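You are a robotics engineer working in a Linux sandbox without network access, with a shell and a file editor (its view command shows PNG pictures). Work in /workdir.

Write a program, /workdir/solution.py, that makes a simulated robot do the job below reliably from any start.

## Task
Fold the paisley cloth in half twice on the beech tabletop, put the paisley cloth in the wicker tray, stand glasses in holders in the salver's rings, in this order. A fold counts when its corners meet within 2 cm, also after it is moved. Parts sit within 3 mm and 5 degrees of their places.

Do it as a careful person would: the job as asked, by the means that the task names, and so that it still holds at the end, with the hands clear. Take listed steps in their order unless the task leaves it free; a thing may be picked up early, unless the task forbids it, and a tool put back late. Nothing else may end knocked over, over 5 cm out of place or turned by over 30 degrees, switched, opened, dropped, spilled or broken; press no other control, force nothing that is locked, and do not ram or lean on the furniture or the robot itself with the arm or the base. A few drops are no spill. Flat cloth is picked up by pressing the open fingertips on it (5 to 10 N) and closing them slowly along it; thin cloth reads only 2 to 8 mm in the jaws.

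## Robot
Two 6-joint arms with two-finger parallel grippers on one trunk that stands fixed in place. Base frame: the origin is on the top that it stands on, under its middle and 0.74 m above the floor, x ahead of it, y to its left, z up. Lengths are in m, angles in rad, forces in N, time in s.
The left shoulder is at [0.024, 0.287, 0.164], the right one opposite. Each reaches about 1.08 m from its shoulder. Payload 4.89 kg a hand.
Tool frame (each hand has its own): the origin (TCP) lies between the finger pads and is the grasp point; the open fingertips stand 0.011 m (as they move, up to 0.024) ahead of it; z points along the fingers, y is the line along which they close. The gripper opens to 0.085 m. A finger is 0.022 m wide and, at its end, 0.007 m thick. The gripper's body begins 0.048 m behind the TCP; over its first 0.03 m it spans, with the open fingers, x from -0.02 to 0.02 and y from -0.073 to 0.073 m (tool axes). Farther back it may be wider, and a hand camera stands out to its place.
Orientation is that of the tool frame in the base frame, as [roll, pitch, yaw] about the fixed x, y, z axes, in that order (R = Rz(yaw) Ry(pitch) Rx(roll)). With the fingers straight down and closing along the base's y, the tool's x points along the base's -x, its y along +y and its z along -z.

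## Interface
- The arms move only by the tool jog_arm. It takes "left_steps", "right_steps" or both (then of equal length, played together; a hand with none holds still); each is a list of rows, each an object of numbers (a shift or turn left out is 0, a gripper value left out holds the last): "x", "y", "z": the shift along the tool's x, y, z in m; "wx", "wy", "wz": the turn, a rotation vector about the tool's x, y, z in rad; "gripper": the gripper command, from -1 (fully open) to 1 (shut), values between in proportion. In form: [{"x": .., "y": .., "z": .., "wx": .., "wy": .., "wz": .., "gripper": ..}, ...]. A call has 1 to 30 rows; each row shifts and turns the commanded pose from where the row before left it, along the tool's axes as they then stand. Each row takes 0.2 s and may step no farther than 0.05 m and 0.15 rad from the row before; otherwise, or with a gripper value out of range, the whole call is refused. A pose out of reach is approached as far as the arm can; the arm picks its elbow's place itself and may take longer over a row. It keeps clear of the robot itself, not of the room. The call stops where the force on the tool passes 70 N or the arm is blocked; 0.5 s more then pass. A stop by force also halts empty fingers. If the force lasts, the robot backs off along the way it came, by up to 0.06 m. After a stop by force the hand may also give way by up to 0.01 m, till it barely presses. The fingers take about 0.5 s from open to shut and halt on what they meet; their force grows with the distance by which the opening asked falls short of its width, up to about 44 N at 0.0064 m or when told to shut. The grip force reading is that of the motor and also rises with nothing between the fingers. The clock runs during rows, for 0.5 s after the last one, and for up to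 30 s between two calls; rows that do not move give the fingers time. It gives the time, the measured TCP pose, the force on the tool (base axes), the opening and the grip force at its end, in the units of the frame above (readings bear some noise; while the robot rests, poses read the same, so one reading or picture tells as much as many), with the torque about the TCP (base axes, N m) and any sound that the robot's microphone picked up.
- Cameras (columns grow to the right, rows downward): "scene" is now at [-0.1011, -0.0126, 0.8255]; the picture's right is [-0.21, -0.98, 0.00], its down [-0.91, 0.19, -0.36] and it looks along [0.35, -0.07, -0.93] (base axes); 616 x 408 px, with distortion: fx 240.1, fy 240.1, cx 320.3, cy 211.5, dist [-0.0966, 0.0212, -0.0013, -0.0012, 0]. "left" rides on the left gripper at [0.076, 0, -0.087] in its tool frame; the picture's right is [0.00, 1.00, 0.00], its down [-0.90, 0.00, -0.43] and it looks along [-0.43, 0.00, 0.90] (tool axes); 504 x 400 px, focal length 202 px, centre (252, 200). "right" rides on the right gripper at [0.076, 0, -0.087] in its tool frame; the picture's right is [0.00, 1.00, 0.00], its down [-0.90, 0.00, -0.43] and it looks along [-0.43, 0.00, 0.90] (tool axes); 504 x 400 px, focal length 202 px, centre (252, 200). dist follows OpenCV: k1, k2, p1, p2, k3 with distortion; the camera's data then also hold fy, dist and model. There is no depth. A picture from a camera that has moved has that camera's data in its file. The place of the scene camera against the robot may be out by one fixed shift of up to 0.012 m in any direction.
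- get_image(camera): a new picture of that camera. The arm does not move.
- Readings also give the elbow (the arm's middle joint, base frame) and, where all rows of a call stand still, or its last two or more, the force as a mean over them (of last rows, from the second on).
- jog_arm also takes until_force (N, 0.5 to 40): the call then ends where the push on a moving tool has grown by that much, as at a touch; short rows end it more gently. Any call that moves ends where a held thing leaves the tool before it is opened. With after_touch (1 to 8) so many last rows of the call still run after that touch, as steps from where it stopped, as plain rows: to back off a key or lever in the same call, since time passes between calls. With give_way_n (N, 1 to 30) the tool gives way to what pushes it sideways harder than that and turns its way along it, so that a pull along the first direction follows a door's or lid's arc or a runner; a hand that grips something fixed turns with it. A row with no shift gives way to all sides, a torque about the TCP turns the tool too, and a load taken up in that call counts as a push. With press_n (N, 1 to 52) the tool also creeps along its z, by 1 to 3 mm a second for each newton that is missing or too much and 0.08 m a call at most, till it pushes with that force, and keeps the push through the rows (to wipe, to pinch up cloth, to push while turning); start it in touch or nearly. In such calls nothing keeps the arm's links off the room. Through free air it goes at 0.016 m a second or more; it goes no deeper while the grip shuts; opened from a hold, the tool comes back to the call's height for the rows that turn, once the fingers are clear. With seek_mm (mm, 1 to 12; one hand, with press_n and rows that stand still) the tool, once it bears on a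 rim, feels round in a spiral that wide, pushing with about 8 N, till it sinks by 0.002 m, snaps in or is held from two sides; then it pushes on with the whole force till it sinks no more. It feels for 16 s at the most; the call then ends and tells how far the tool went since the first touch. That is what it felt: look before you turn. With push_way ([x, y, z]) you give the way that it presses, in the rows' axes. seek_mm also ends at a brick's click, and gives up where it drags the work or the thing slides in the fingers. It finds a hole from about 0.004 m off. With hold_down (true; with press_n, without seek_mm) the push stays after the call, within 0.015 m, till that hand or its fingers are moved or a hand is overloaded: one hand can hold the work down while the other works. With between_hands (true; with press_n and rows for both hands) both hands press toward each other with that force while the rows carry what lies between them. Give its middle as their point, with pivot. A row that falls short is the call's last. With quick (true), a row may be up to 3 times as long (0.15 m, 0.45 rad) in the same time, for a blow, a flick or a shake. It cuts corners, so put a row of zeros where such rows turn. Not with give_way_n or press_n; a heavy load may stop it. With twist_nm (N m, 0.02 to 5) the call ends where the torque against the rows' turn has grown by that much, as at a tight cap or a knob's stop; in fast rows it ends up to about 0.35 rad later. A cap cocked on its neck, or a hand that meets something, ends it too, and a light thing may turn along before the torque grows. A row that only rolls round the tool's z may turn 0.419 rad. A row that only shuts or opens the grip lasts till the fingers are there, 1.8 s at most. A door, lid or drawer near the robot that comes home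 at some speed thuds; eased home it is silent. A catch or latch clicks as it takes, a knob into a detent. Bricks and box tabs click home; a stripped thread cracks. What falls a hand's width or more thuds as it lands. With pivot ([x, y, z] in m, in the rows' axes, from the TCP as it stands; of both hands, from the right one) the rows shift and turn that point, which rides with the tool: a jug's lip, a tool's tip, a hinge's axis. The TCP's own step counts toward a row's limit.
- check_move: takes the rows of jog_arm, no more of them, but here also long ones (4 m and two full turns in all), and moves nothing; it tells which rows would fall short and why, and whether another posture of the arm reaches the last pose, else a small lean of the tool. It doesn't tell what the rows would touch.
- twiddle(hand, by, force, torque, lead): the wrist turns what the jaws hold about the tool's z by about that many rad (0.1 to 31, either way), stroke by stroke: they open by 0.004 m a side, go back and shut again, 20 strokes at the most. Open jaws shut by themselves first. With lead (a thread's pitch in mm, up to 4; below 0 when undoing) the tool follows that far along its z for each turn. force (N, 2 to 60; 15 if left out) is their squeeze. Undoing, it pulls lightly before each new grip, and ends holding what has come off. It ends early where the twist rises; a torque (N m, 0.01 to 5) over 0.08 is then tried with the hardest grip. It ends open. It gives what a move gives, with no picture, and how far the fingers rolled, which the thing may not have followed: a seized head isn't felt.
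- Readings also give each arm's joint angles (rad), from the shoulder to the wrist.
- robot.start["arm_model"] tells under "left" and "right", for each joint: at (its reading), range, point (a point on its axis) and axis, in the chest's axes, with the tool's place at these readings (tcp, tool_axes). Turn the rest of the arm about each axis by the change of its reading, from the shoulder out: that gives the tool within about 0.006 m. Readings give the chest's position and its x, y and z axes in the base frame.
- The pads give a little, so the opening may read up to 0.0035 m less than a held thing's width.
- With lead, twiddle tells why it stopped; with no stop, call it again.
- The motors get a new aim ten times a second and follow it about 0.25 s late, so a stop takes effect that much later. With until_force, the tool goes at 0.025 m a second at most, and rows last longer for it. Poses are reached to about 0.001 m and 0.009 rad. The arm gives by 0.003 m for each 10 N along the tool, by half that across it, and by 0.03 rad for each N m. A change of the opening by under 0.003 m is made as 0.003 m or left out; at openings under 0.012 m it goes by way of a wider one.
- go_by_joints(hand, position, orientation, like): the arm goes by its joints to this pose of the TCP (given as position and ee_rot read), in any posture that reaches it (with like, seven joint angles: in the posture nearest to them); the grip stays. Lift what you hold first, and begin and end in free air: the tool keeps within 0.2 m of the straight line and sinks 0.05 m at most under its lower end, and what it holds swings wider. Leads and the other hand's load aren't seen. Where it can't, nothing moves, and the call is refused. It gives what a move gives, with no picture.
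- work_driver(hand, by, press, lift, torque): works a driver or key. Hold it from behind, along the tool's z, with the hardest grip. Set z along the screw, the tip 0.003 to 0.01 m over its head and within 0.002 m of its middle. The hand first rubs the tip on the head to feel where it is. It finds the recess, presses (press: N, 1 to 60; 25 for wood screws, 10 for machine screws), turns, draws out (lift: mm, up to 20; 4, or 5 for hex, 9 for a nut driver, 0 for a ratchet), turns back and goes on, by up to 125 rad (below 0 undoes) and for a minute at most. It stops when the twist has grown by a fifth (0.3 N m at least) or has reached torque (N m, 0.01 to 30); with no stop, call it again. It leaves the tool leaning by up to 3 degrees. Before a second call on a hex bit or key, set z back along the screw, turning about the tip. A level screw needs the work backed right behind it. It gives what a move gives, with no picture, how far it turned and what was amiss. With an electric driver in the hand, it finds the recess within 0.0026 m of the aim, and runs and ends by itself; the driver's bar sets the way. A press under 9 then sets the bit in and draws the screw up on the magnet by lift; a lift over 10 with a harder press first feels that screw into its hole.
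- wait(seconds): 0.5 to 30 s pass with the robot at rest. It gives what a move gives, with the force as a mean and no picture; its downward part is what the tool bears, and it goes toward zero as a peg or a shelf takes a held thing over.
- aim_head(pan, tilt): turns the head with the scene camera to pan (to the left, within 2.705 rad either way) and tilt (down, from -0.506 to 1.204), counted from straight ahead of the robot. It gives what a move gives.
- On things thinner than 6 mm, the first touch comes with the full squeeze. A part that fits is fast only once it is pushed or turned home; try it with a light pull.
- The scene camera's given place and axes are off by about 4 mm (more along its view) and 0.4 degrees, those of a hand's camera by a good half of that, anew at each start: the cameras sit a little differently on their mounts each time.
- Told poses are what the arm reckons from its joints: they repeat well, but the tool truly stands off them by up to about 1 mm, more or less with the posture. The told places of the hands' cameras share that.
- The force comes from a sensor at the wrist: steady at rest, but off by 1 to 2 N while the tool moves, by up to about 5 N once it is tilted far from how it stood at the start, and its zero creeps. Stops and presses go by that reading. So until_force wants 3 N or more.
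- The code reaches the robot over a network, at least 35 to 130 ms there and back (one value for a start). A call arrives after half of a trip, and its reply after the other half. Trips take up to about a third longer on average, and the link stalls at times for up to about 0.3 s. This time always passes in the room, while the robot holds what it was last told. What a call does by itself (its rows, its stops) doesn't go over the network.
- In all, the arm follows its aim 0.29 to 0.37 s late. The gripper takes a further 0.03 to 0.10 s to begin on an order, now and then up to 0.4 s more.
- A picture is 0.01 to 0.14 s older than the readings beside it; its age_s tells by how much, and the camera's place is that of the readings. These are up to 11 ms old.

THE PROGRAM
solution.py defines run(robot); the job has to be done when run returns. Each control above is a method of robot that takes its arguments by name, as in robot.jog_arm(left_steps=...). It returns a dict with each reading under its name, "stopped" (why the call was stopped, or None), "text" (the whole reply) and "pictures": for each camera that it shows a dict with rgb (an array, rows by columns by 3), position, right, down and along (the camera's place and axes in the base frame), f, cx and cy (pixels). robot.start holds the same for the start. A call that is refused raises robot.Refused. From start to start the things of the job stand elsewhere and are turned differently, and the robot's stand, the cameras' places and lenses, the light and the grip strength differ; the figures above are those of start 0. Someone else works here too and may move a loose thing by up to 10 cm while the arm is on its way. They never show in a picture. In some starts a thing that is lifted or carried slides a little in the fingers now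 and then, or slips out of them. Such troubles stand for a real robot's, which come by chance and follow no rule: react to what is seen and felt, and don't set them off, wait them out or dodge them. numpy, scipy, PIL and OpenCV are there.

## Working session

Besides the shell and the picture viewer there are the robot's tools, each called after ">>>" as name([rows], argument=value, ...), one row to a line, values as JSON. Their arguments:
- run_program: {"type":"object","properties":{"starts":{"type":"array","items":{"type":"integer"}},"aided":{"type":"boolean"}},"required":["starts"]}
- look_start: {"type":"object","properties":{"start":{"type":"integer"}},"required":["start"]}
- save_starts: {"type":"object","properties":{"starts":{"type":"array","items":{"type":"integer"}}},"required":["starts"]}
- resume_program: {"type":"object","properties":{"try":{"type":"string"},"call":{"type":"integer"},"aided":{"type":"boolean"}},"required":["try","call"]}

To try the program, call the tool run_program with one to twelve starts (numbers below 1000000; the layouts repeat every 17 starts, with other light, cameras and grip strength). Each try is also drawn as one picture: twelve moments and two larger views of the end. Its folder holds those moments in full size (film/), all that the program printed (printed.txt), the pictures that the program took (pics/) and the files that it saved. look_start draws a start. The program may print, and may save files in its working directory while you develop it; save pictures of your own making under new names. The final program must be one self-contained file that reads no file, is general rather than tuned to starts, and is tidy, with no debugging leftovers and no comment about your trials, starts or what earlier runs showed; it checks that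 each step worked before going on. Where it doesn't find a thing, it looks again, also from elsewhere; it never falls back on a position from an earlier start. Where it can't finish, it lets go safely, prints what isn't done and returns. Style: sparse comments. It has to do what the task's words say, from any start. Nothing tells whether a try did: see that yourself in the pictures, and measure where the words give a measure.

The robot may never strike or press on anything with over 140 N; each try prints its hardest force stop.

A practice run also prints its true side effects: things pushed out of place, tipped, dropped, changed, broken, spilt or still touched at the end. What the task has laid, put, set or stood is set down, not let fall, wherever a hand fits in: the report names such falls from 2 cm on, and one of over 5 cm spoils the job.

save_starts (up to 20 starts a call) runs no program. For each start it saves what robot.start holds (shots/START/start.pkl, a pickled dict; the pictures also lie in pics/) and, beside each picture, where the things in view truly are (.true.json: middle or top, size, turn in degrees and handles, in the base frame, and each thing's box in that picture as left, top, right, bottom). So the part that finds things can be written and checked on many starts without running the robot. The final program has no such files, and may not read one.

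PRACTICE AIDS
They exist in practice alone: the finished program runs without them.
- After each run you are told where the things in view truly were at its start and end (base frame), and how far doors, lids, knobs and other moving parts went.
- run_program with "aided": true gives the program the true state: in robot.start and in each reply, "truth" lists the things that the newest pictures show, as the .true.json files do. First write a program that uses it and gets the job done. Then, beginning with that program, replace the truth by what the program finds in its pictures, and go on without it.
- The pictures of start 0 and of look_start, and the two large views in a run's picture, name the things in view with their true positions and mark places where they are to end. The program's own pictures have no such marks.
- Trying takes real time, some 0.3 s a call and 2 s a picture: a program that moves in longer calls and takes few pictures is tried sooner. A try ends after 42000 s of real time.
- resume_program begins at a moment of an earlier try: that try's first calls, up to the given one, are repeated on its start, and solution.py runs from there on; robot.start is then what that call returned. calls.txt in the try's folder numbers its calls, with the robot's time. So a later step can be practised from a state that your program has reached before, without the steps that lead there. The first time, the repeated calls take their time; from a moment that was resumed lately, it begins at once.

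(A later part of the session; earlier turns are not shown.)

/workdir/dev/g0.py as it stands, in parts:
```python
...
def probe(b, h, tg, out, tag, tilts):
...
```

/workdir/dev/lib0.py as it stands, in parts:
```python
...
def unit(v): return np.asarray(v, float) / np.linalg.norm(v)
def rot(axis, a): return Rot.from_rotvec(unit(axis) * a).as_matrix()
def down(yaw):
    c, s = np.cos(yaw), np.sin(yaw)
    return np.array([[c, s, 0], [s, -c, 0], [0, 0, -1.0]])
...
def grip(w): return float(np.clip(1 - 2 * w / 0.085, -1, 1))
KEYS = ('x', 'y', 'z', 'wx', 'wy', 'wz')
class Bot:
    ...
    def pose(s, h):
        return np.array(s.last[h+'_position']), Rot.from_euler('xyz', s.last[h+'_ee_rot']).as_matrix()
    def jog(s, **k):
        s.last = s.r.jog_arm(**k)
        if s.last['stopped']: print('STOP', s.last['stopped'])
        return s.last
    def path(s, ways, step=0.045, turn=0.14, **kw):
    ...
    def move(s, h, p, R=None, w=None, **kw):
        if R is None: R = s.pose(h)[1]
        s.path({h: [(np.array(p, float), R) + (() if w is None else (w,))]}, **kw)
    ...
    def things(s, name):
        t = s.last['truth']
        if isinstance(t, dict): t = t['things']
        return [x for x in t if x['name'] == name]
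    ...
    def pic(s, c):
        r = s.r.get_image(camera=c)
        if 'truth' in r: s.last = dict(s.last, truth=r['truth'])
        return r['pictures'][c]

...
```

View /workdir/dev/m.png

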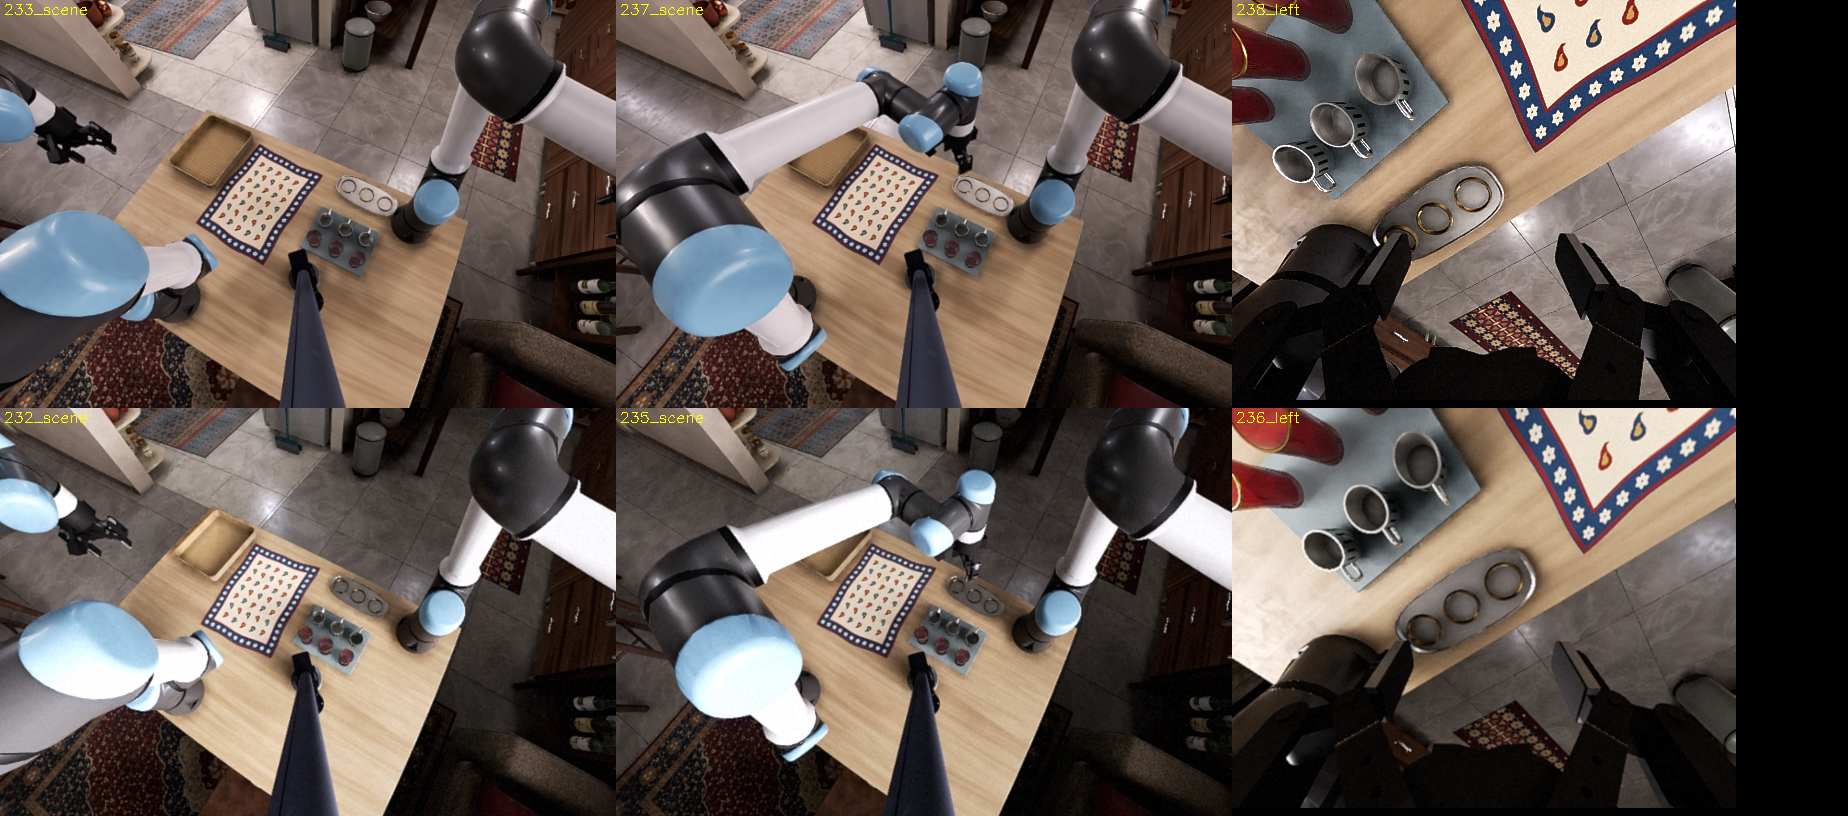

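```bash
cd /workdir && python3 - <<'E'
import pickle,collections,re
o=pickle.load(open(f'runs/011_start4/probe.pkl','rb'))
for tag,h,n,k,tl,r in o:
    if h=='left' and n=='r0': print(k,r['text'][28:])
print({k:v for k,v in o[0][5].items() if k!='truth'})
E
```

```text
0 row 3 (row 3: the arm would meet the other arm; short by 0.106 m and 0.017 rad; no clear posture reaches the last pose from here; it does with the tool turned by [-0.262, 0.0, 0.0] rad about the base axes)
1 row 3 (row 3: the arm would meet the other arm; short by 0.099 m and 0.0 rad; no clear posture reaches the last pose from here; it does with the tool turned by [-0.262, 0.0, 0.0] rad about the base axes)
2 row 2, 3 (row 2: the arm would meet the other arm; short by 0.012 m and 0.0 rad; no clear posture reaches the last pose from here)
3 row 2, 3 (row 2: the arm would meet the other arm; short by 0.035 m and 0.105 rad; no clear posture reaches the last pose from here)
4 row 2, 3 (row 2: the arm would meet the other arm; short by 0.005 m and 0.035 rad; no clear posture reaches the last pose from here; it does with the tool turned by [-0.262, 0.0, 0.0] rad about the base axes)
5 row 2, 3 (row 2: the arm would meet the other arm; short by 0.02 m and 0.209 rad; no clear posture reaches the last pose from here; it does with the tool turned by [-0.367, 0.367, 0.0] rad about the base axes)
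6 row 2, 3 (row 2: the arm would meet the other arm; short by 0.006 m and 0.087 rad; no clear posture reaches the last pose from here)
7 row 2, 3 (row 2: the arm would meet the other arm; short by 0.031 m and 0.349 rad; no clear posture reaches the last pose from here)
{'stopped': None, 'text': "right hand would fall short: row 2, 3 (row 2: the arm would meet the robot's body; short by 0.068 m and 0.942 rad; no clear posture reaches the last pose from here; it does with the tool turned by [-0.524, 0.0, 0.0] rad about the base axes)", 'right hand would fall short': "row 2, 3 (row 2: the arm would meet the robot's body; short by 0.068 m and 0.942 rad; no clear posture reaches the last pose from here; it does with the tool turned by [-0.524, 0.0, 0.0] rad about the base axes)"}
```

```bash
cd /workdir && cat > dev/cam.py <<'E'
import json,cv2,numpy as np
np.set_printoptions(suppress=True,precision=4,linewidth=160)
def load(f):
    f=f[:-4] if f.endswith('.png') else f
    d=json.load(open(f+'.json')); d['rgb']=cv2.imread(f+'.png')[:,:,::-1].copy(); return d
def proj(d,P):
    R=np.array([d['right'],d['down'],d['along']]); q=(np.asarray(P)-d['position'])@R.T
    x,y=q[...,0]/q[...,2],q[...,1]/q[...,2]
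    if 'dist' in d:
        k1,k2,p1,p2,k3=d['dist']; r=x*x+y*y; g=1+r*(k1+r*(k2+r*k3))
        x,y=x*g+2*p1*x*y+p2*(r+2*x*x),y*g+p1*(r+2*y*y)+2*p2*x*y
    return np.stack([d['cx']+d['f']*x,d['cy']+d.get('fy',d['f'])*y],-1)
def ortho(d,c,a,w,h,z,res):
    u=np.array([np.cos(a),np.sin(a),0]);v=np.array([-u[1],u[0],0])
    X,Y=np.meshgrid(np.arange(-w/2,w/2,res),np.arange(h/2,-h/2,-res))
    p=proj(d,np.array([c[0],c[1],z])+X[...,None]*u+Y[...,None]*v).astype(np.float32)
    return cv2.remap(d['rgb'],p[...,0]-0.5,p[...,1]-0.5,cv2.INTER_CUBIC)
E
python3 - <<'E'
import sys; sys.path.insert(0,'dev')
from cam import *
ims=[]
for f in ('008','014','004'):
    d=load(f'runs/003_start0/pics/{f}_right')
    im=ortho(d,(0.263,-0.265),np.radians(44),0.26,0.12,0.008,0.0002)
    for k in range(-12,13): cv2.line(im,(650+50*k,290),(650+50*k,310),(0,255,0),1)
    for k in range(-5,6): cv2.line(im,(640,300+50*k),(660,300+50*k),(0,255,0),1)
    ims.append(im)
cv2.imwrite('dev/m.png',np.vstack(ims)[:,:,::-1])
E
```

```text
(no output)
```

View /workdir/dev/m.png

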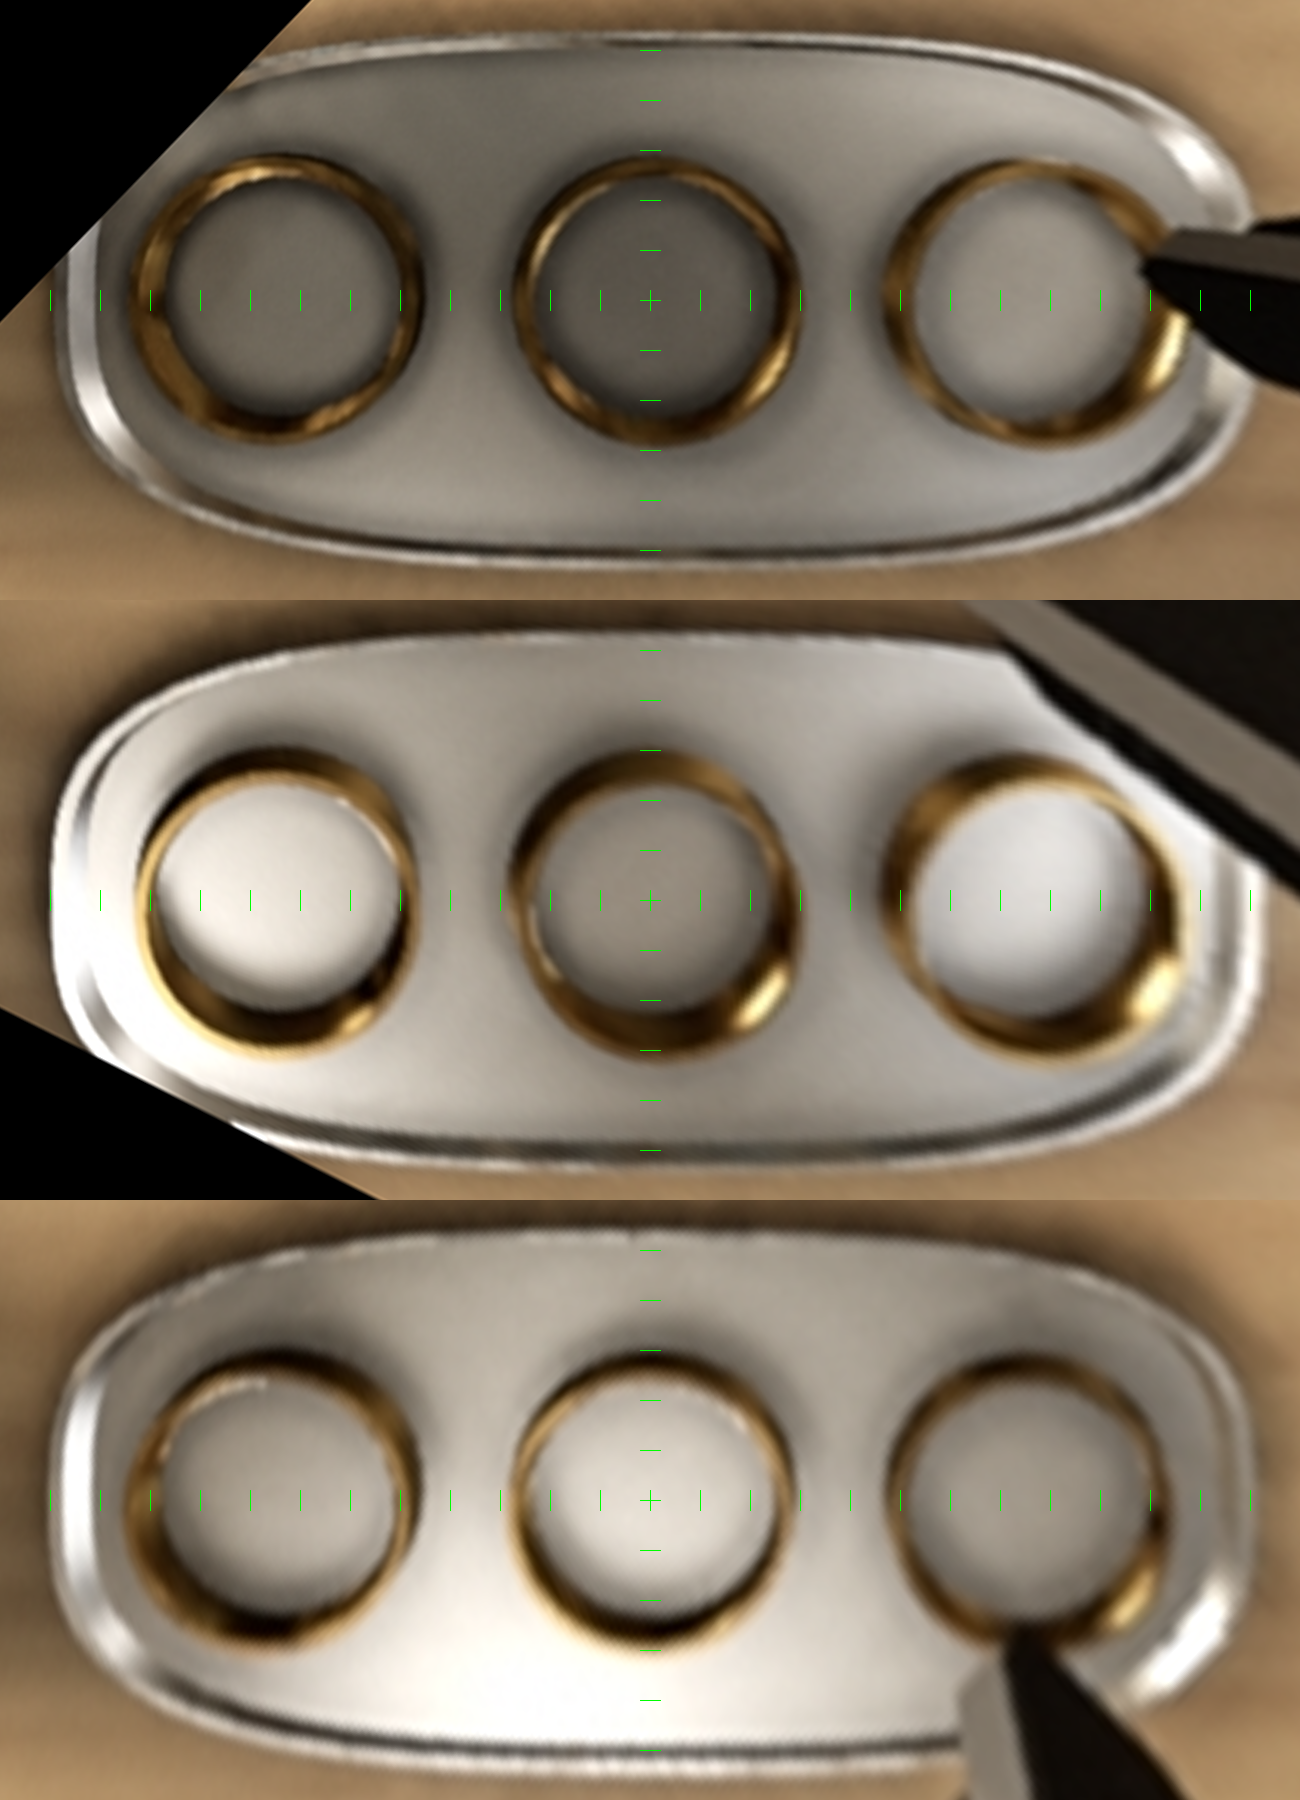

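```bash
cd /workdir
cat > dev/g1.py <<'E'

import pickle
U = unit([1, 1, 0]); V = unit([-1, 1, 0])
def which(robot):
    key = {0:0.5408,1:0.5545,2:0.6435,3:0.6349,4:0.5612,5:0.5485,6:0.5448,7:0.558,8:0.537,9:0.555,10:0.5659,11:0.543,12:0.6051,13:0.5303,14:0.6206,15:0.5313,16:0.5606}
    return min(key, key=lambda k: abs(key[k]-robot.start['left_position'][0]))
def rowsfor(p0, R0, ways):
    rows = []
    for p, R in ways:
        rows.append(dict(zip(KEYS, map(float, [*(R0.T@(p-p0)), *Rot.from_matrix(R0.T@R).as_rotvec()])))); p0, R0 = p, R
    return rows
def flat(p): return np.array([p[0], p[1], 0.0])
def tool(yaw, tl=0): return down(yaw)@rot([0, 1, 0], -np.radians(tl))
LOG = []
def snap(b, tag, cam='left'):
    b.pic(cam); LOG.append(dict(tag=tag, cam=cam, truth=b.last['truth'], pose=b.pose('left'), w=b.last['left_grip_width']))
    pickle.dump(LOG, open('log.pkl', 'wb'))
def near(b, name, p): return min(b.things(name), key=lambda t: np.linalg.norm(flat(t['centre'])-flat(p)))
def run(robot):
    b = Bot(robot); k = which(robot); h = 'left'
    B = np.array([0.06, -0.42, 0]); ang = np.radians([0, -30, -60, -90, -120, -143])
    b.path({'right': [(B+0.36*np.array([np.cos(t), np.sin(t), 0])+0.3*Z, down(np.pi+t)) for t in ang], 'left': [([0.45, 0.4, 0.3], down(np.pi*(1-i/8))) for i in range(6)]})
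    print(b.last['right_joint angles']); snap(b, 'scene', 'scene')
    s = b.things('tea salver')[0]; a = np.radians(s['yaw']); su = np.array([np.cos(a), np.sin(a), 0]); C = flat(s['centre'])
    hs = sorted(b.things('silver glass holder'), key=lambda t: t['centre']@U); gs = sorted(b.things('ruby glass'), key=lambda t: t['centre']@U)
    M = flat(np.mean([t['centre'] for t in hs], 0))
    def view(p, yaw, dist, off=0.076): b.move(h, p+(dist-0.087)*Z-off*down(yaw)[:, 0], down(yaw))
    b.move(h, [0.36, 0.05, 0.3], down(1.2))
    view(M, 0.8, 0.36, 0.03); snap(b, 'over0')
    view(M, 2.3, 0.30, 0.03); snap(b, 'over1')
    for i, y in enumerate((3.7, 2.36, 0.9, -0.6)):
        p = C+0.03*su+(0.06*su if y < 1 and y > 0 else 0)
        view(p, y, 0.22, 0.03); snap(b, f'cal{i}')
    p0, R0 = b.pose(h); ring = [C+(i-1)*0.075*su for i in range(3)]; Y = a-np.pi/4
    ok = [tl for tl in (0, 5, 10, 15, 20, 25, 30) if 'every' in robot.check_move(left_steps=rowsfor(p0, R0, [(ring[0]+0.14*Z, tool(Y, tl)), (ring[0]+0.04*Z, tool(Y, tl))]))['text']]
    print('R', round(np.linalg.norm(ring[0]-B), 3), ok)
    for t in hs+gs:
        if t['tilt'] > 3:
            c = np.array(t['centre'])
            for j, (y, off) in enumerate(((0.0, 0.076), (0.8, 0.0), (2.36, 0.0))):
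                view(c, y, 0.19, off); snap(b, f'odd{j}')
    shut = 0.0 if k % 2 else 0.042
    def shift(name, t, yaw, tl, zg, dst, zd, tag):
        c = flat(t['centre']); R = tool(yaw, tl)
        b.path({h: [(flat(b.pose(h)[0])+0.15*Z, b.pose(h)[1]), (c+0.15*Z, R, 0.085), (c+(zg+0.06)*Z, R)]}); snap(b, tag+'pre')
        b.path({h: [(c+(zg+0.05)*Z, R, 0.064), (c+zg*Z, R)]}, step=0.02)
        b.jog(left_steps=[{'gripper': grip(0.052)}, {'gripper': grip(shut)}, {}]); w, f = b.last['left_grip_width'], b.last['left_finger_force']
        snap(b, tag+'held')
        R2 = tool(Y, tl); up = 0.065
        b.path({h: [(c+(zg+up)*Z, R), (dst+(zd+up)*Z, R2)]}, step=0.03); snap(b, tag+'hover')
        b.move(h, dst+(zd+(0.014 if tag[0] == 'h' else 0.045))*Z, R2, step=0.02)
        b.move(h, dst+(zd-0.004)*Z, R2, step=0.004, until_force=4)
        p = b.pose(h)[0]; F = b.last['left_force']
        b.path({h: [(p, R2, 0.062), (p, R2), (p+0.07*Z, R2)]}, step=0.02); snap(b, tag+'post')
        t = near(b, name, dst)
        print(tag, w, f, 'z', round(p[2]-zd, 4), F, np.round(1000*(flat(t['centre'])-dst))[:2], t['foot_top_z'], t['tilt'], t['yaw'])
    for i in range(3):
        tl = 0 if i or 0 in ok else ok[min(1, len(ok)-1)]
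        if k == 13: tl = 20
        if hs[i]['tilt'] > 3: continue
        shift('silver glass holder', hs[i], np.radians(hs[i]['yaw'])-np.pi/4, tl, 0.046, ring[i], 0.042, f'h{i}')
        if gs[i]['tilt'] > 3: continue
        shift('ruby glass', gs[i], 0.0, tl, 0.081, ring[i], 0.080, f'g{i}')
    view(C+0.03*su, 2.36, 0.26, 0.03); snap(b, 'end')
E
cat dev/lib0.py dev/g1.py > solution.py
```

```text
(no output)
```

>>> run_program(starts=[4,2,13,0,8,10,11,12,1], aided=true)

```text
start 4: the program crashed; ended at 29 s after 23 calls; force stops 0; side effects: none; picture: runs/012_start4/film.png
truly, at the start (base frame, m): paisley cloth middle [0.328, 0.078, 0.001], its own corners [[0.35, -0.18, 0.001], [0.574, 0.022, 0.001], [0.308, 0.324, 0.001], [0.084, 0.122, 0.001]], 100% lying open; beech tabletop top [0.141, 0.071, 0.0], turned -45.0 degrees; bread tray top [0.594, 0.212, 0.005], turned 43.0 degrees; tea salver middle [0.217, -0.307, 0.006], turned 43.0 degrees; silver glass holder middle [0.062, -0.239, 0.029], turned 45.0 degrees; ruby glass middle [-0.003, -0.173, 0.047], turned 45.0 degrees; silver glass holder middle [0.115, -0.186, 0.029], turned 45.0 degrees; ruby glass middle [0.05, -0.12, 0.047], turned 45.0 degrees; silver glass holder middle [0.168, -0.133, 0.029], turned 45.0 degrees; ruby glass middle [0.103, -0.067, 0.047], turned 45.0 degrees; wicker tray middle [0.594, 0.212, 0.018], turned 43.0 degrees
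truly, at the end (base frame, m): paisley cloth middle [0.328, 0.078, 0.001], its own corners [[0.35, -0.18, 0.001], [0.574, 0.022, 0.001], [0.308, 0.324, 0.001], [0.084, 0.122, 0.001]], 100% lying open; beech tabletop top [0.141, 0.071, 0.0], turned -45.0 degrees; tea salver middle [0.217, -0.307, 0.006], turned 43.0 degrees; silver glass holder middle [0.062, -0.239, 0.029], turned 45.0 degrees; ruby glass middle [-0.003, -0.173, 0.047], turned 45.0 degrees; silver glass holder middle [0.115, -0.186, 0.029], turned 45.0 degrees; ruby glass middle [0.05, -0.12, 0.047], turned 45.0 degrees; silver glass holder middle [0.168, -0.133, 0.029], turned 45.0 degrees; ruby glass middle [0.103, -0.067, 0.047], turned 45.0 degrees; tea glass board middle [0.085, -0.156, 0.004], turned 45.0 degrees
[-2.876, -0.379, 0.0, 1.99, 1.609, 1.573, -0.384]
R 0.119 []
Traceback (most recent call last):
  File "solution.py", line 120, in run
    tl = 0 if i or 0 in ok else ok[min(1, len(ok)-1)]
                                ~~^^^^^^^^^^^^^^^^^^^
IndexError: list index out of range

start 2: the program crashed; ended at 30 s after 23 calls; force stops 0; side effects: none; picture: runs/012_start2/film.png
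truly, at the start (base frame, m): paisley cloth middle [0.317, 0.037, 0.001], its own corners [[0.354, -0.219, 0.001], [0.565, -0.005, 0.001], [0.282, 0.282, 0.001], [0.07, 0.067, 0.001]], 100% lying open; beech tabletop top [0.141, 0.071, 0.0], turned -45.0 degrees; bread tray top [0.607, 0.226, 0.005], turned 53.0 degrees; tea salver middle [0.212, -0.3, 0.006], turned 44.0 degrees; silver glass holder middle [0.062, -0.239, 0.029], turned 45.0 degrees; ruby glass middle [-0.003, -0.173, 0.047], turned 45.0 degrees; silver glass holder middle [0.115, -0.186, 0.029], turned 45.0 degrees; ruby glass middle [0.05, -0.12, 0.047], turned 45.0 degrees; silver glass holder middle [0.168, -0.133, 0.029], turned 45.0 degrees; ruby glass middle [0.103, -0.067, 0.047], turned 45.0 degrees; wicker tray middle [0.607, 0.226, 0.018], turned 53.0 degrees
truly, at the end (base frame, m): paisley cloth middle [0.317, 0.037, 0.001], its own corners [[0.354, -0.219, 0.001], [0.565, -0.005, 0.001], [0.282, 0.282, 0.001], [0.07, 0.067, 0.001]], 100% lying open; beech tabletop top [0.141, 0.071, 0.0], turned -45.0 degrees; tea salver middle [0.212, -0.3, 0.006], turned 44.0 degrees; silver glass holder middle [0.062, -0.239, 0.029], turned 45.0 degrees; ruby glass middle [-0.003, -0.173, 0.047], turned 45.0 degrees; silver glass holder middle [0.115, -0.186, 0.029], turned 45.0 degrees; ruby glass middle [0.05, -0.12, 0.047], turned 45.0 degrees; silver glass holder middle [0.168, -0.133, 0.029], turned 45.0 degrees; ruby glass middle [0.103, -0.067, 0.047], turned 45.0 degrees; tea glass board middle [0.085, -0.156, 0.004], turned 45.0 degrees
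[-2.882, -0.382, 0.0, 1.997, 1.616, 1.567, -0.387]
R 0.119 []
Traceback (most recent call last):
  File "solution.py", line 120, in run
    tl = 0 if i or 0 in ok else ok[min(1, len(ok)-1)]
                                ~~^^^^^^^^^^^^^^^^^^^
IndexError: list index out of range

start 13: the program ran to its end; ended at 125 s after 91 calls; force stops 0; side effects: none; picture: runs/012_start13/film.png
truly, at the start (base frame, m): paisley cloth middle [0.398, 0.139, 0.001], its own corners [[0.461, -0.112, 0.001], [0.65, 0.123, 0.001], [0.338, 0.379, 0.001], [0.15, 0.144, 0.001]], 100% lying open; beech tabletop top [0.212, 0.141, 0.0], turned -45.0 degrees; bread tray top [0.668, 0.293, 0.005], turned 46.0 degrees; tea salver middle [0.28, -0.238, 0.006], turned 46.0 degrees; silver glass holder middle [0.144, -0.15, 0.029], turned 44.0 degrees; ruby glass middle [0.08, -0.083, 0.047], turned 44.0 degrees; silver glass holder middle [0.198, -0.097, 0.029], turned 44.0 degrees; ruby glass middle [0.134, -0.031, 0.047], turned 44.0 degrees; silver glass holder middle [0.252, -0.045, 0.029], turned 44.0 degrees; ruby glass middle [0.188, 0.021, 0.047], turned 44.0 degrees; wicker tray middle [0.668, 0.293, 0.018], turned 46.0 degrees
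truly, at the end (base frame, m): paisley cloth middle [0.398, 0.139, 0.001], its own corners [[0.461, -0.112, 0.001], [0.65, 0.123, 0.001], [0.338, 0.379, 0.001], [0.15, 0.144, 0.001]], 100% lying open; beech tabletop top [0.212, 0.141, 0.0], turned -45.0 degrees; tea salver middle [0.28, -0.238, 0.006], turned 46.0 degrees; silver glass holder middle [0.238, -0.3, 0.025], turned 47.0 degrees; ruby glass middle [0.228, -0.292, 0.051], turned 45.0 degrees; silver glass holder middle [0.289, -0.246, 0.025], turned 48.0 degrees; ruby glass middle [0.28, -0.238, 0.051], turned 45.0 degrees; silver glass holder middle [0.342, -0.192, 0.025], turned 49.0 degrees; ruby glass middle [0.332, -0.184, 0.051], turned 45.0 degrees; tea glass board middle [0.169, -0.067, 0.004], turned 44.0 degrees
[-2.88, -0.38, 0.0, 1.993, 1.611, 1.569, -0.386]
R 0.211 [0, 5, 10, 15, 20, 25, 30]
STOP stopped in row 5 (left hand): the force on the tool changed by as much as was asked; the commanded pose now lies on the row's line, as far along as the tool got
h0 0.0455 36.2 z 0.006 [0.0, -1.1, 1.7] [ 4. -8.] [-0.002, 0.057] 13 47.0
STOP stopped in row 13 (left hand): the force on the tool changed by as much as was asked; the commanded pose now lies on the row's line, as far along as the tool got
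g0 0.0455 35.5 z 0.005 [0.6, -0.9, 2.4] [ 0. -0.] [0.012, 0.09] 0 45.0
STOP stopped in row 4 (left hand): the force on the tool changed by as much as was asked; the commanded pose now lies on the row's line, as far along as the tool got
h1 0.0452 35.8 z 0.0067 [0.5, -1.6, 1.8] [ 5. -9.] [-0.002, 0.056] 12 46.0
STOP stopped in row 13 (left hand): the force on the tool changed by as much as was asked; the commanded pose now lies on the row's line, as far along as the tool got
g1 0.0455 36.1 z 0.0045 [-0.1, -1.2, 1.5] [0. 0.] [0.012, 0.09] 0 45.0
STOP stopped in row 5 (left hand): the force on the tool changed by as much as was asked; the commanded pose now lies on the row's line, as far along as the tool got
h2 0.0455 35.1 z 0.0064 [1.2, -0.8, 1.7] [ 5. -9.] [-0.002, 0.056] 12 47.0
STOP stopped in row 13 (left hand): the force on the tool changed by as much as was asked; the commanded pose now lies on the row's line, as far along as the tool got
g2 0.0455 35.6 z 0.005 [-0.2, -1.5, 2.4] [-0.  0.] [0.012, 0.09] 0 45.0

start 0: the program ran to its end; ended at 100 s after 74 calls; force stops 0; side effects: none; picture: runs/012_start0/film.png
truly, at the start (base frame, m): paisley cloth middle [0.388, 0.091, 0.001], its own corners [[0.428, -0.165, 0.001], [0.637, 0.052, 0.001], [0.351, 0.336, 0.001], [0.142, 0.119, 0.001]], 100% lying open; beech tabletop top [0.177, 0.106, 0.0], turned -45.0 degrees; bread tray top [0.656, 0.267, 0.005], turned 47.0 degrees; tea salver middle [0.263, -0.265, 0.006], turned 44.0 degrees; silver glass holder middle [0.097, -0.203, 0.029], turned 45.0 degrees; ruby glass middle [0.032, -0.138, 0.047], turned 45.0 degrees; silver glass holder middle [0.15, -0.15, 0.029], turned 45.0 degrees; ruby glass middle [0.085, -0.085, 0.047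], turned 45.0 degrees; silver glass holder middle [0.246, -0.069, 0.027], turned -135.0 degrees; ruby glass middle [0.138, -0.032, 0.047], turned 45.0 degrees; wicker tray middle [0.656, 0.267, 0.018], turned 47.0 degrees
truly, at the end (base frame, m): paisley cloth middle [0.388, 0.091, 0.001], its own corners [[0.428, -0.165, 0.001], [0.637, 0.052, 0.001], [0.351, 0.336, 0.001], [0.142, 0.119, 0.001]], 100% lying open; beech tabletop top [0.177, 0.106, 0.0], turned -45.0 degrees; tea salver middle [0.263, -0.265, 0.006], turned 44.0 degrees; silver glass holder middle [0.219, -0.326, 0.025], turned 44.0 degrees; ruby glass middle [0.209, -0.317, 0.051], turned 43.0 degrees; silver glass holder middle [0.271, -0.275, 0.025], turned 40.0 degrees; ruby glass middle [0.263, -0.266, 0.051], turned 44.0 degrees; silver glass holder middle [0.246, -0.069, 0.027], turned -135.0 degrees; ruby glass middle [0.138, -0.032, 0.047], turned 45.0 degrees; tea glass board middle [0.12, -0.12, 0.004], turned 45.0 degrees
truly, parts that move: green gift box front wall turns from 90 (shut) to 0 (open) degrees: 0 at the start, 0 to 0 on the way, 0 at the end
[-2.882, -0.382, 0.0, 1.995, 1.613, 1.571, -0.386]
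R 0.181 [0, 5, 10, 15, 20, 25, 30]
STOP stopped in row 5 (left hand): the force on the tool changed by as much as was asked; the commanded pose now lies on the row's line, as far along as the tool got
h0 0.0456 16.9 z 0.006 [-0.1, -1.0, 0.4] [10. -9.] [0.004, 0.046] 0 44.0
STOP stopped in row 13 (left hand): the force on the tool changed by as much as was asked; the commanded pose now lies on the row's line, as far along as the tool got
g0 0.0456 17.0 z 0.0046 [0.1, 0.5, 0.6] [-0.  0.] [0.012, 0.09] 0 43.0
STOP stopped in row 4 (left hand): the force on the tool changed by as much as was asked; the commanded pose now lies on the row's line, as far along as the tool got
h1 0.0451 17.3 z 0.006 [0.2, 0.0, 0.2] [ 5. -8.] [-0.002, 0.057] 12 45.0
STOP stopped in row 13 (left hand): the force on the tool changed by as much as was asked; the commanded pose now lies on the row's line, as far along as the tool got
g1 0.0456 17.0 z 0.0042 [1.2, 0.4, 0.9] [ 0. -1.] [0.012, 0.09] 0 44.0

start 8: the program ran to its end; ended at 110 s after 81 calls; force stops 0; side effects: none; picture: runs/012_start8/film.png
truly, at the start (base frame, m): paisley cloth middle [0.347, 0.067, 0.001], its own corners [[0.367, -0.191, 0.001], [0.593, 0.01, 0.001], [0.328, 0.314, 0.001], [0.103, 0.113, 0.001]], 100% lying open; beech tabletop top [0.141, 0.071, 0.0], turned -45.0 degrees; bread tray top [0.58, 0.274, 0.005], turned 48.0 degrees; tea salver middle [0.236, -0.276, 0.006], turned 44.0 degrees; silver glass holder middle [0.062, -0.239, 0.029], turned 45.0 degrees; ruby glass middle [-0.004, -0.173, 0.047], turned 45.0 degrees; silver glass holder middle [0.115, -0.186, 0.029], turned 45.0 degrees; ruby glass middle [0.049, -0.12, 0.047], turned 45.0 degrees; silver glass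 holder middle [0.2, -0.086, 0.025], turned -161.0 degrees; ruby glass middle [0.16, 0.025, 0.021], turned -45.0 degrees; wicker tray middle [0.58, 0.274, 0.018], turned 48.0 degrees
truly, at the end (base frame, m): paisley cloth middle [0.347, 0.067, 0.001], its own corners [[0.367, -0.191, 0.001], [0.593, 0.01, 0.001], [0.328, 0.314, 0.001], [0.103, 0.113, 0.001]], 100% lying open; beech tabletop top [0.141, 0.071, 0.0], turned -45.0 degrees; tea salver middle [0.236, -0.276, 0.006], turned 44.0 degrees; silver glass holder middle [0.19, -0.338, 0.025], turned 40.0 degrees; ruby glass middle [0.182, -0.329, 0.051], turned 44.0 degrees; silver glass holder middle [0.246, -0.286, 0.025], turned 43.0 degrees; ruby glass middle [0.236, -0.277, 0.051], turned 43.0 degrees; silver glass holder middle [0.2, -0.086, 0.025], turned -161.0 degrees; ruby glass middle [0.16, 0.025, 0.021], turned -45.0 degrees; tea glass board middle [0.085, -0.156, 0.004], turned 45.0 degrees
truly, parts that move: green gift box right front ear turns from 90 (shut) to 0 (open) degrees: -0 at the start, -0 to -0 on the way, -0 at the end
[-2.882, -0.386, 0.0, 1.997, 1.614, 1.567, -0.389]
R 0.153 [0, 5, 10, 15, 20, 25, 30]
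STOP stopped in row 3 (left hand): the force on the tool changed by as much as was asked; the commanded pose now lies on the row's line, as far along as the tool got
h0 0.0456 17.9 z 0.0121 [0.3, 0.3, -0.1] [ 4. -9.] [-0.002, 0.057] 13 45.0
STOP stopped in row 13 (left hand): the force on the tool changed by as much as was asked; the commanded pose now lies on the row's line, as far along as the tool got
g0 0.0456 18.0 z 0.0052 [-0.1, 0.2, 0.9] [-0. -1.] [0.012, 0.09] 0 44.0
STOP stopped in row 4 (left hand): the force on the tool changed by as much as was asked; the commanded pose now lies on the row's line, as far along as the tool got
h1 0.0452 18.3 z 0.0065 [0.2, 0.6, 1.2] [ 4. -9.] [-0.002, 0.057] 12 45.0
STOP stopped in row 13 (left hand): the force on the tool changed by as much as was asked; the commanded pose now lies on the row's line, as far along as the tool got
g1 0.0456 18.6 z 0.0049 [0.0, 0.2, 0.9] [ 0. -1.] [0.012, 0.09] 0 43.0

start 10: the program ran to its end; ended at 101 s after 80 calls; force stops 0; side effects: none; picture: runs/012_start10/film.png
truly, at the start (base frame, m): paisley cloth middle [0.374, 0.078, 0.001], its own corners [[0.407, -0.178, 0.001], [0.622, 0.033, 0.001], [0.343, 0.324, 0.001], [0.128, 0.113, 0.001]], 100% lying open; beech tabletop top [0.177, 0.106, 0.0], turned -45.0 degrees; bread tray top [0.627, 0.269, 0.005], turned 59.0 degrees; tea salver middle [0.253, -0.272, 0.006], turned 47.0 degrees; silver glass holder middle [0.079, -0.212, 0.029], turned 38.0 degrees; ruby glass middle [0.021, -0.139, 0.047], turned 38.0 degrees; silver glass holder middle [0.137, -0.165, 0.029], turned 38.0 degrees; ruby glass middle [0.08, -0.093, 0.047], turned 38.0 degrees; silver glass holder middle [0.241, -0.096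, 0.027], turned -125.0 degrees; ruby glass middle [0.233, 0.009, 0.021], turned 138.0 degrees; wicker tray middle [0.627, 0.269, 0.018], turned 59.0 degrees
truly, at the end (base frame, m): paisley cloth middle [0.374, 0.078, 0.001], its own corners [[0.407, -0.178, 0.001], [0.622, 0.033, 0.001], [0.343, 0.324, 0.001], [0.128, 0.113, 0.001]], 100% lying open; beech tabletop top [0.177, 0.106, 0.0], turned -45.0 degrees; tea salver middle [0.253, -0.272, 0.006], turned 47.0 degrees; silver glass holder middle [0.211, -0.335, 0.025], turned 47.0 degrees; ruby glass middle [0.201, -0.327, 0.051], turned 40.0 degrees; silver glass holder middle [0.263, -0.279, 0.025], turned 54.0 degrees; ruby glass middle [0.253, -0.272, 0.051], turned 40.0 degrees; silver glass holder middle [0.241, -0.096, 0.027], turned -125.0 degrees; ruby glass middle [0.233, 0.009, 0.021], turned 138.0 degrees; tea glass board middle [0.111, -0.132, 0.004], turned 38.0 degrees
[-2.882, -0.38, 0.0, 1.993, 1.611, 1.571, -0.384]
R 0.17 [0, 5, 10, 15, 20, 25, 30]
STOP stopped in row 4 (left hand): the force on the tool changed by as much as was asked; the commanded pose now lies on the row's line, as far along as the tool got
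h0 0.0456 18.5 z 0.0058 [-1.0, 1.2, 0.3] [ 9. -8.] [0.004, 0.046] 0 47.0
SHORT left 0.0184  , tilt: [-0.251, 1.218]
STOP stopped in row 8 (left hand): the force on the tool changed by as much as was asked; the commanded pose now lies on the row's line, as far along as the tool got
g0 0.0451 18.1 z 0.0233 [0.1, 1.3, 0.9] [-1. -0.] [0.012, 0.09] 0 40.0
STOP stopped in row 4 (left hand): the force on the tool changed by as much as was asked; the commanded pose now lies on the row's line, as far along as the tool got
h1 0.0456 18.8 z 0.0057 [-0.3, 0.5, 0.4] [ 6. -8.] [-0.002, 0.056] 11 48.0
STOP stopped in row 13 (left hand): the force on the tool changed by as much as was asked; the commanded pose now lies on the row's line, as far along as the tool got
g1 0.0443 17.9 z 0.005 [-0.1, 0.9, 0.2] [0. 0.] [0.012, 0.09] 0 40.0

start 11: the program ran to its end; ended at 107 s after 81 calls; force stops 0; side effects: none; picture: runs/012_start11/film.png
truly, at the start (base frame, m): paisley cloth middle [0.338, 0.081, 0.001], its own corners [[0.359, -0.177, 0.001], [0.583, 0.025, 0.001], [0.317, 0.328, 0.001], [0.093, 0.126, 0.001]], 100% lying open; beech tabletop top [0.141, 0.071, 0.0], turned -45.0 degrees; bread tray top [0.591, 0.251, 0.005], turned 52.0 degrees; tea salver middle [0.224, -0.288, 0.006], turned 48.0 degrees; silver glass holder middle [0.062, -0.239, 0.029], turned 45.0 degrees; ruby glass middle [-0.004, -0.173, 0.047], turned 45.0 degrees; silver glass holder middle [0.115, -0.186, 0.029], turned 45.0 degrees; ruby glass middle [0.049, -0.12, 0.047], turned 45.0 degrees; silver glass holder middle [0.227, -0.102, 0.023], turned 98.0 degrees; ruby glass middle [0.179, 0.006, 0.022], turned -58.0 degrees; wicker tray middle [0.591, 0.251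, 0.018], turned 52.0 degrees
truly, at the end (base frame, m): paisley cloth middle [0.338, 0.081, 0.001], its own corners [[0.359, -0.177, 0.001], [0.583, 0.025, 0.001], [0.317, 0.328, 0.001], [0.093, 0.126, 0.001]], 100% lying open; beech tabletop top [0.141, 0.071, 0.0], turned -45.0 degrees; tea salver middle [0.224, -0.288, 0.006], turned 48.0 degrees; silver glass holder middle [0.185, -0.351, 0.025], turned 52.0 degrees; ruby glass middle [0.175, -0.343, 0.051], turned 48.0 degrees; silver glass holder middle [0.234, -0.296, 0.025], turned 49.0 degrees; ruby glass middle [0.224, -0.288, 0.051], turned 48.0 degrees; silver glass holder middle [0.227, -0.102, 0.023], turned 98.0 degrees; ruby glass middle [0.179, 0.006, 0.022], turned -58.0 degrees; tea glass board middle [0.085, -0.156, 0.004], turned 45.0 degrees
truly, parts that move: green gift box front wall turns from 90 (shut) to 0 (open) degrees: 0 at the start, 0 to 0 on the way, 0 at the end; green gift box right front ear turns from 90 (shut) to 0 (open) degrees: -0 at the start, -0 to -0 on the way, -0 at the end
[-2.876, -0.379, 0.0, 1.993, 1.613, 1.569, -0.38]
R 0.137 [0, 5, 10, 15, 20, 25, 30]
STOP stopped in row 4 (left hand): the force on the tool changed by as much as was asked; the commanded pose now lies on the row's line, as far along as the tool got
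h0 0.0456 20.0 z 0.0068 [-0.1, -0.4, -0.8] [ 5. -8.] [-0.002, 0.056] 12 49.0
STOP stopped in row 13 (left hand): the force on the tool changed by as much as was asked; the commanded pose now lies on the row's line, as far along as the tool got
g0 0.0456 19.8 z 0.0049 [-0.8, -0.7, -0.6] [1. 1.] [0.012, 0.09] 0 48.0
STOP stopped in row 4 (left hand): the force on the tool changed by as much as was asked; the commanded pose now lies on the row's line, as far along as the tool got
h1 0.0456 19.3 z 0.0065 [0.5, -1.1, 0.2] [ 6. -8.] [-0.002, 0.056] 12 49.0
STOP stopped in row 13 (left hand): the force on the tool changed by as much as was asked; the commanded pose now lies on the row's line, as far along as the tool got
g1 0.0456 20.3 z 0.0043 [0.1, -0.8, -0.2] [0. 0.] [0.012, 0.09] 0 48.0

start 12: the program ran to its end; ended at 108 s after 86 calls; force stops 0; side effects: none; picture: runs/012_start12/film.png
truly, at the start (base frame, m): paisley cloth middle [0.422, 0.132, 0.001], its own corners [[0.466, -0.123, 0.001], [0.672, 0.097, 0.001], [0.381, 0.376, 0.001], [0.175, 0.156, 0.001]], 100% lying open; beech tabletop top [0.212, 0.141, 0.0], turned -45.0 degrees; bread tray top [0.679, 0.31, 0.005], turned 46.0 degrees; tea salver middle [0.302, -0.196, 0.006], turned 40.0 degrees; silver glass holder middle [0.133, -0.168, 0.029], turned 45.0 degrees; ruby glass middle [0.067, -0.103, 0.047], turned 45.0 degrees; silver glass holder middle [0.186, -0.115, 0.029], turned 45.0 degrees; ruby glass middle [0.12, -0.049, 0.047], turned 45.0 degrees; silver glass holder middle [0.239, -0.062, 0.029], turned 45.0 degrees; ruby glass middle [0.233, 0.091, 0.022], turned -54.0 degrees; wicker tray middle [0.679, 0.31, 0.018], turned 46.0 degrees
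truly, at the end (base frame, m): paisley cloth middle [0.422, 0.132, 0.001], its own corners [[0.466, -0.123, 0.001], [0.672, 0.097, 0.001], [0.381, 0.376, 0.001], [0.175, 0.156, 0.001]], 100% lying open; beech tabletop top [0.212, 0.141, 0.0], turned -45.0 degrees; tea salver middle [0.302, -0.196, 0.006], turned 40.0 degrees; silver glass holder middle [0.252, -0.254, 0.025], turned 39.0 degrees; ruby glass middle [0.244, -0.244, 0.051], turned 40.0 degrees; silver glass holder middle [0.309, -0.207, 0.025], turned 34.0 degrees; ruby glass middle [0.302, -0.197, 0.051], turned 40.0 degrees; silver glass holder middle [0.364, -0.157, 0.027], turned 41.0 degrees; ruby glass middle [0.233, 0.091, 0.022], turned -54.0 degrees; tea glass board middle [0.156, -0.085, 0.004], turned 45.0 degrees
[-2.88, -0.382, 0.0, 1.997, 1.614, 1.569, -0.389]
R 0.255 [0, 5, 10, 15, 20, 25, 30]
STOP stopped in row 4 (left hand): the force on the tool changed by as much as was asked; the commanded pose now lies on the row's line, as far along as the tool got
h0 0.0456 16.8 z 0.0059 [0.3, 0.5, -0.3] [  8. -10.] [0.004, 0.046] 0 38.0
STOP stopped in row 13 (left hand): the force on the tool changed by as much as was asked; the commanded pose now lies on the row's line, as far along as the tool got
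g0 0.0456 18.0 z 0.0047 [-0.2, 0.3, 1.0] [-1.  0.] [0.012, 0.09] 0 40.0
STOP stopped in row 5 (left hand): the force on the tool changed by as much as was asked; the commanded pose now lies on the row's line, as far along as the tool got
h1 0.0456 17.3 z 0.0054 [-0.6, 0.4, -0.5] [ 4. -9.] [-0.002, 0.056] 12 42.0
STOP stopped in row 13 (left hand): the force on the tool changed by as much as was asked; the commanded pose now lies on the row's line, as far along as the tool got
g1 0.0456 17.5 z 0.005 [0.3, -0.2, 0.1] [ 0. -1.] [0.012, 0.09] 0 40.0
STOP stopped in row 4 (left hand): the force on the tool changed by as much as was asked; the commanded pose now lies on the row's line, as far along as the tool got
h2 0.0456 17.0 z 0.0066 [0.4, 0.4, 0.1] [ 5. -9.] [-0.002, 0.056] 11 41.0

start 1: the program ran to its end; ended at 115 s after 91 calls; force stops 0; side effects: none; picture: runs/012_start1/film.png
truly, at the start (base frame, m): paisley cloth middle [0.345, 0.059, 0.001], its own corners [[0.366, -0.199, 0.001], [0.59, 0.003, 0.001], [0.324, 0.305, 0.001], [0.1, 0.103, 0.001]], 100% lying open; beech tabletop top [0.141, 0.071, 0.0], turned -45.0 degrees; bread tray top [0.581, 0.25, 0.005], turned 45.0 degrees; tea salver middle [0.235, -0.285, 0.006], turned 44.0 degrees; silver glass holder middle [0.061, -0.232, 0.029], turned 42.0 degrees; ruby glass middle [-0.001, -0.164, 0.047], turned 42.0 degrees; silver glass holder middle [0.117, -0.181, 0.029], turned 42.0 degrees; ruby glass middle [0.054, -0.113, 0.047], turned 42.0 degrees; silver glass holder middle [0.172, -0.131, 0.029], turned 42.0 degrees; ruby glass middle [0.136, -0.037, 0.047], turned 133.0 degrees; wicker tray middle [0.581, 0.25, 0.018], turned 45.0 degrees
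truly, at the end (base frame, m): paisley cloth middle [0.345, 0.059, 0.001], its own corners [[0.366, -0.199, 0.001], [0.59, 0.003, 0.001], [0.324, 0.305, 0.001], [0.1, 0.103, 0.001]], 100% lying open; beech tabletop top [0.141, 0.071, 0.0], turned -45.0 degrees; tea salver middle [0.235, -0.285, 0.006], turned 44.0 degrees; silver glass holder middle [0.187, -0.345, 0.027], turned 44.0 degrees; ruby glass middle [-0.001, -0.164, 0.047], turned 42.0 degrees; silver glass holder middle [0.244, -0.294, 0.025], turned 44.0 degrees; ruby glass middle [0.235, -0.286, 0.051], turned 41.0 degrees; silver glass holder middle [0.297, -0.242, 0.025], turned 40.0 degrees; ruby glass middle [0.288, -0.233, 0.051], turned 132.0 degrees; tea glass board middle [0.088, -0.15, 0.004], turned 42.0 degrees
truly, parts that move: green gift box front wall turns from 90 (shut) to 0 (open) degrees: 0 at the start, 0 to 0 on the way, 0 at the end; green gift box right front ear turns from 90 (shut) to 0 (open) degrees: -0 at the start, -0 to -0 on the way, -0 at the end
[-2.882, -0.382, 0.0, 1.997, 1.616, 1.566, -0.389]
R 0.147 [0, 5, 10, 15, 20, 25, 30]
STOP stopped in row 5 (left hand): the force on the tool changed by as much as was asked; the commanded pose now lies on the row's line, as far along as the tool got
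h0 0.0455 30.7 z 0.0069 [0.2, -0.3, 1.0] [ 6. -8.] [-0.002, 0.056] 11 44.0
SHORT left 0.0373  , tilt: [-0.321, 1.204]
g0 0.0 23.6 z -0.0033 [-0.1, -0.1, 0.1] [-182.  173.] [0.008, 0.086] 0 42.0
STOP stopped in row 5 (left hand): the force on the tool changed by as much as was asked; the commanded pose now lies on the row's line, as far along as the tool got
h1 0.0455 30.6 z 0.0067 [0.3, -1.0, 0.8] [10. -9.] [0.004, 0.046] 0 44.0
STOP stopped in row 13 (left hand): the force on the tool changed by as much as was asked; the commanded pose now lies on the row's line, as far along as the tool got
g1 0.0453 30.3 z 0.0056 [0.0, -0.4, 1.1] [ 0. -1.] [0.012, 0.09] 0 41.0
STOP stopped in row 4 (left hand): the force on the tool changed by as much as was asked; the commanded pose now lies on the row's line, as far along as the tool got
h2 0.0453 31.2 z 0.0068 [0.4, -0.4, 1.0] [  9. -10.] [0.004, 0.046] 0 40.0
STOP stopped in row 13 (left hand): the force on the tool changed by as much as was asked; the commanded pose now lies on the row's line, as far along as the tool got
g2 0.046 30.5 z 0.0049 [0.0, -0.3, 1.1] [-1. -0.] [0.012, 0.09] 0 132.0
```

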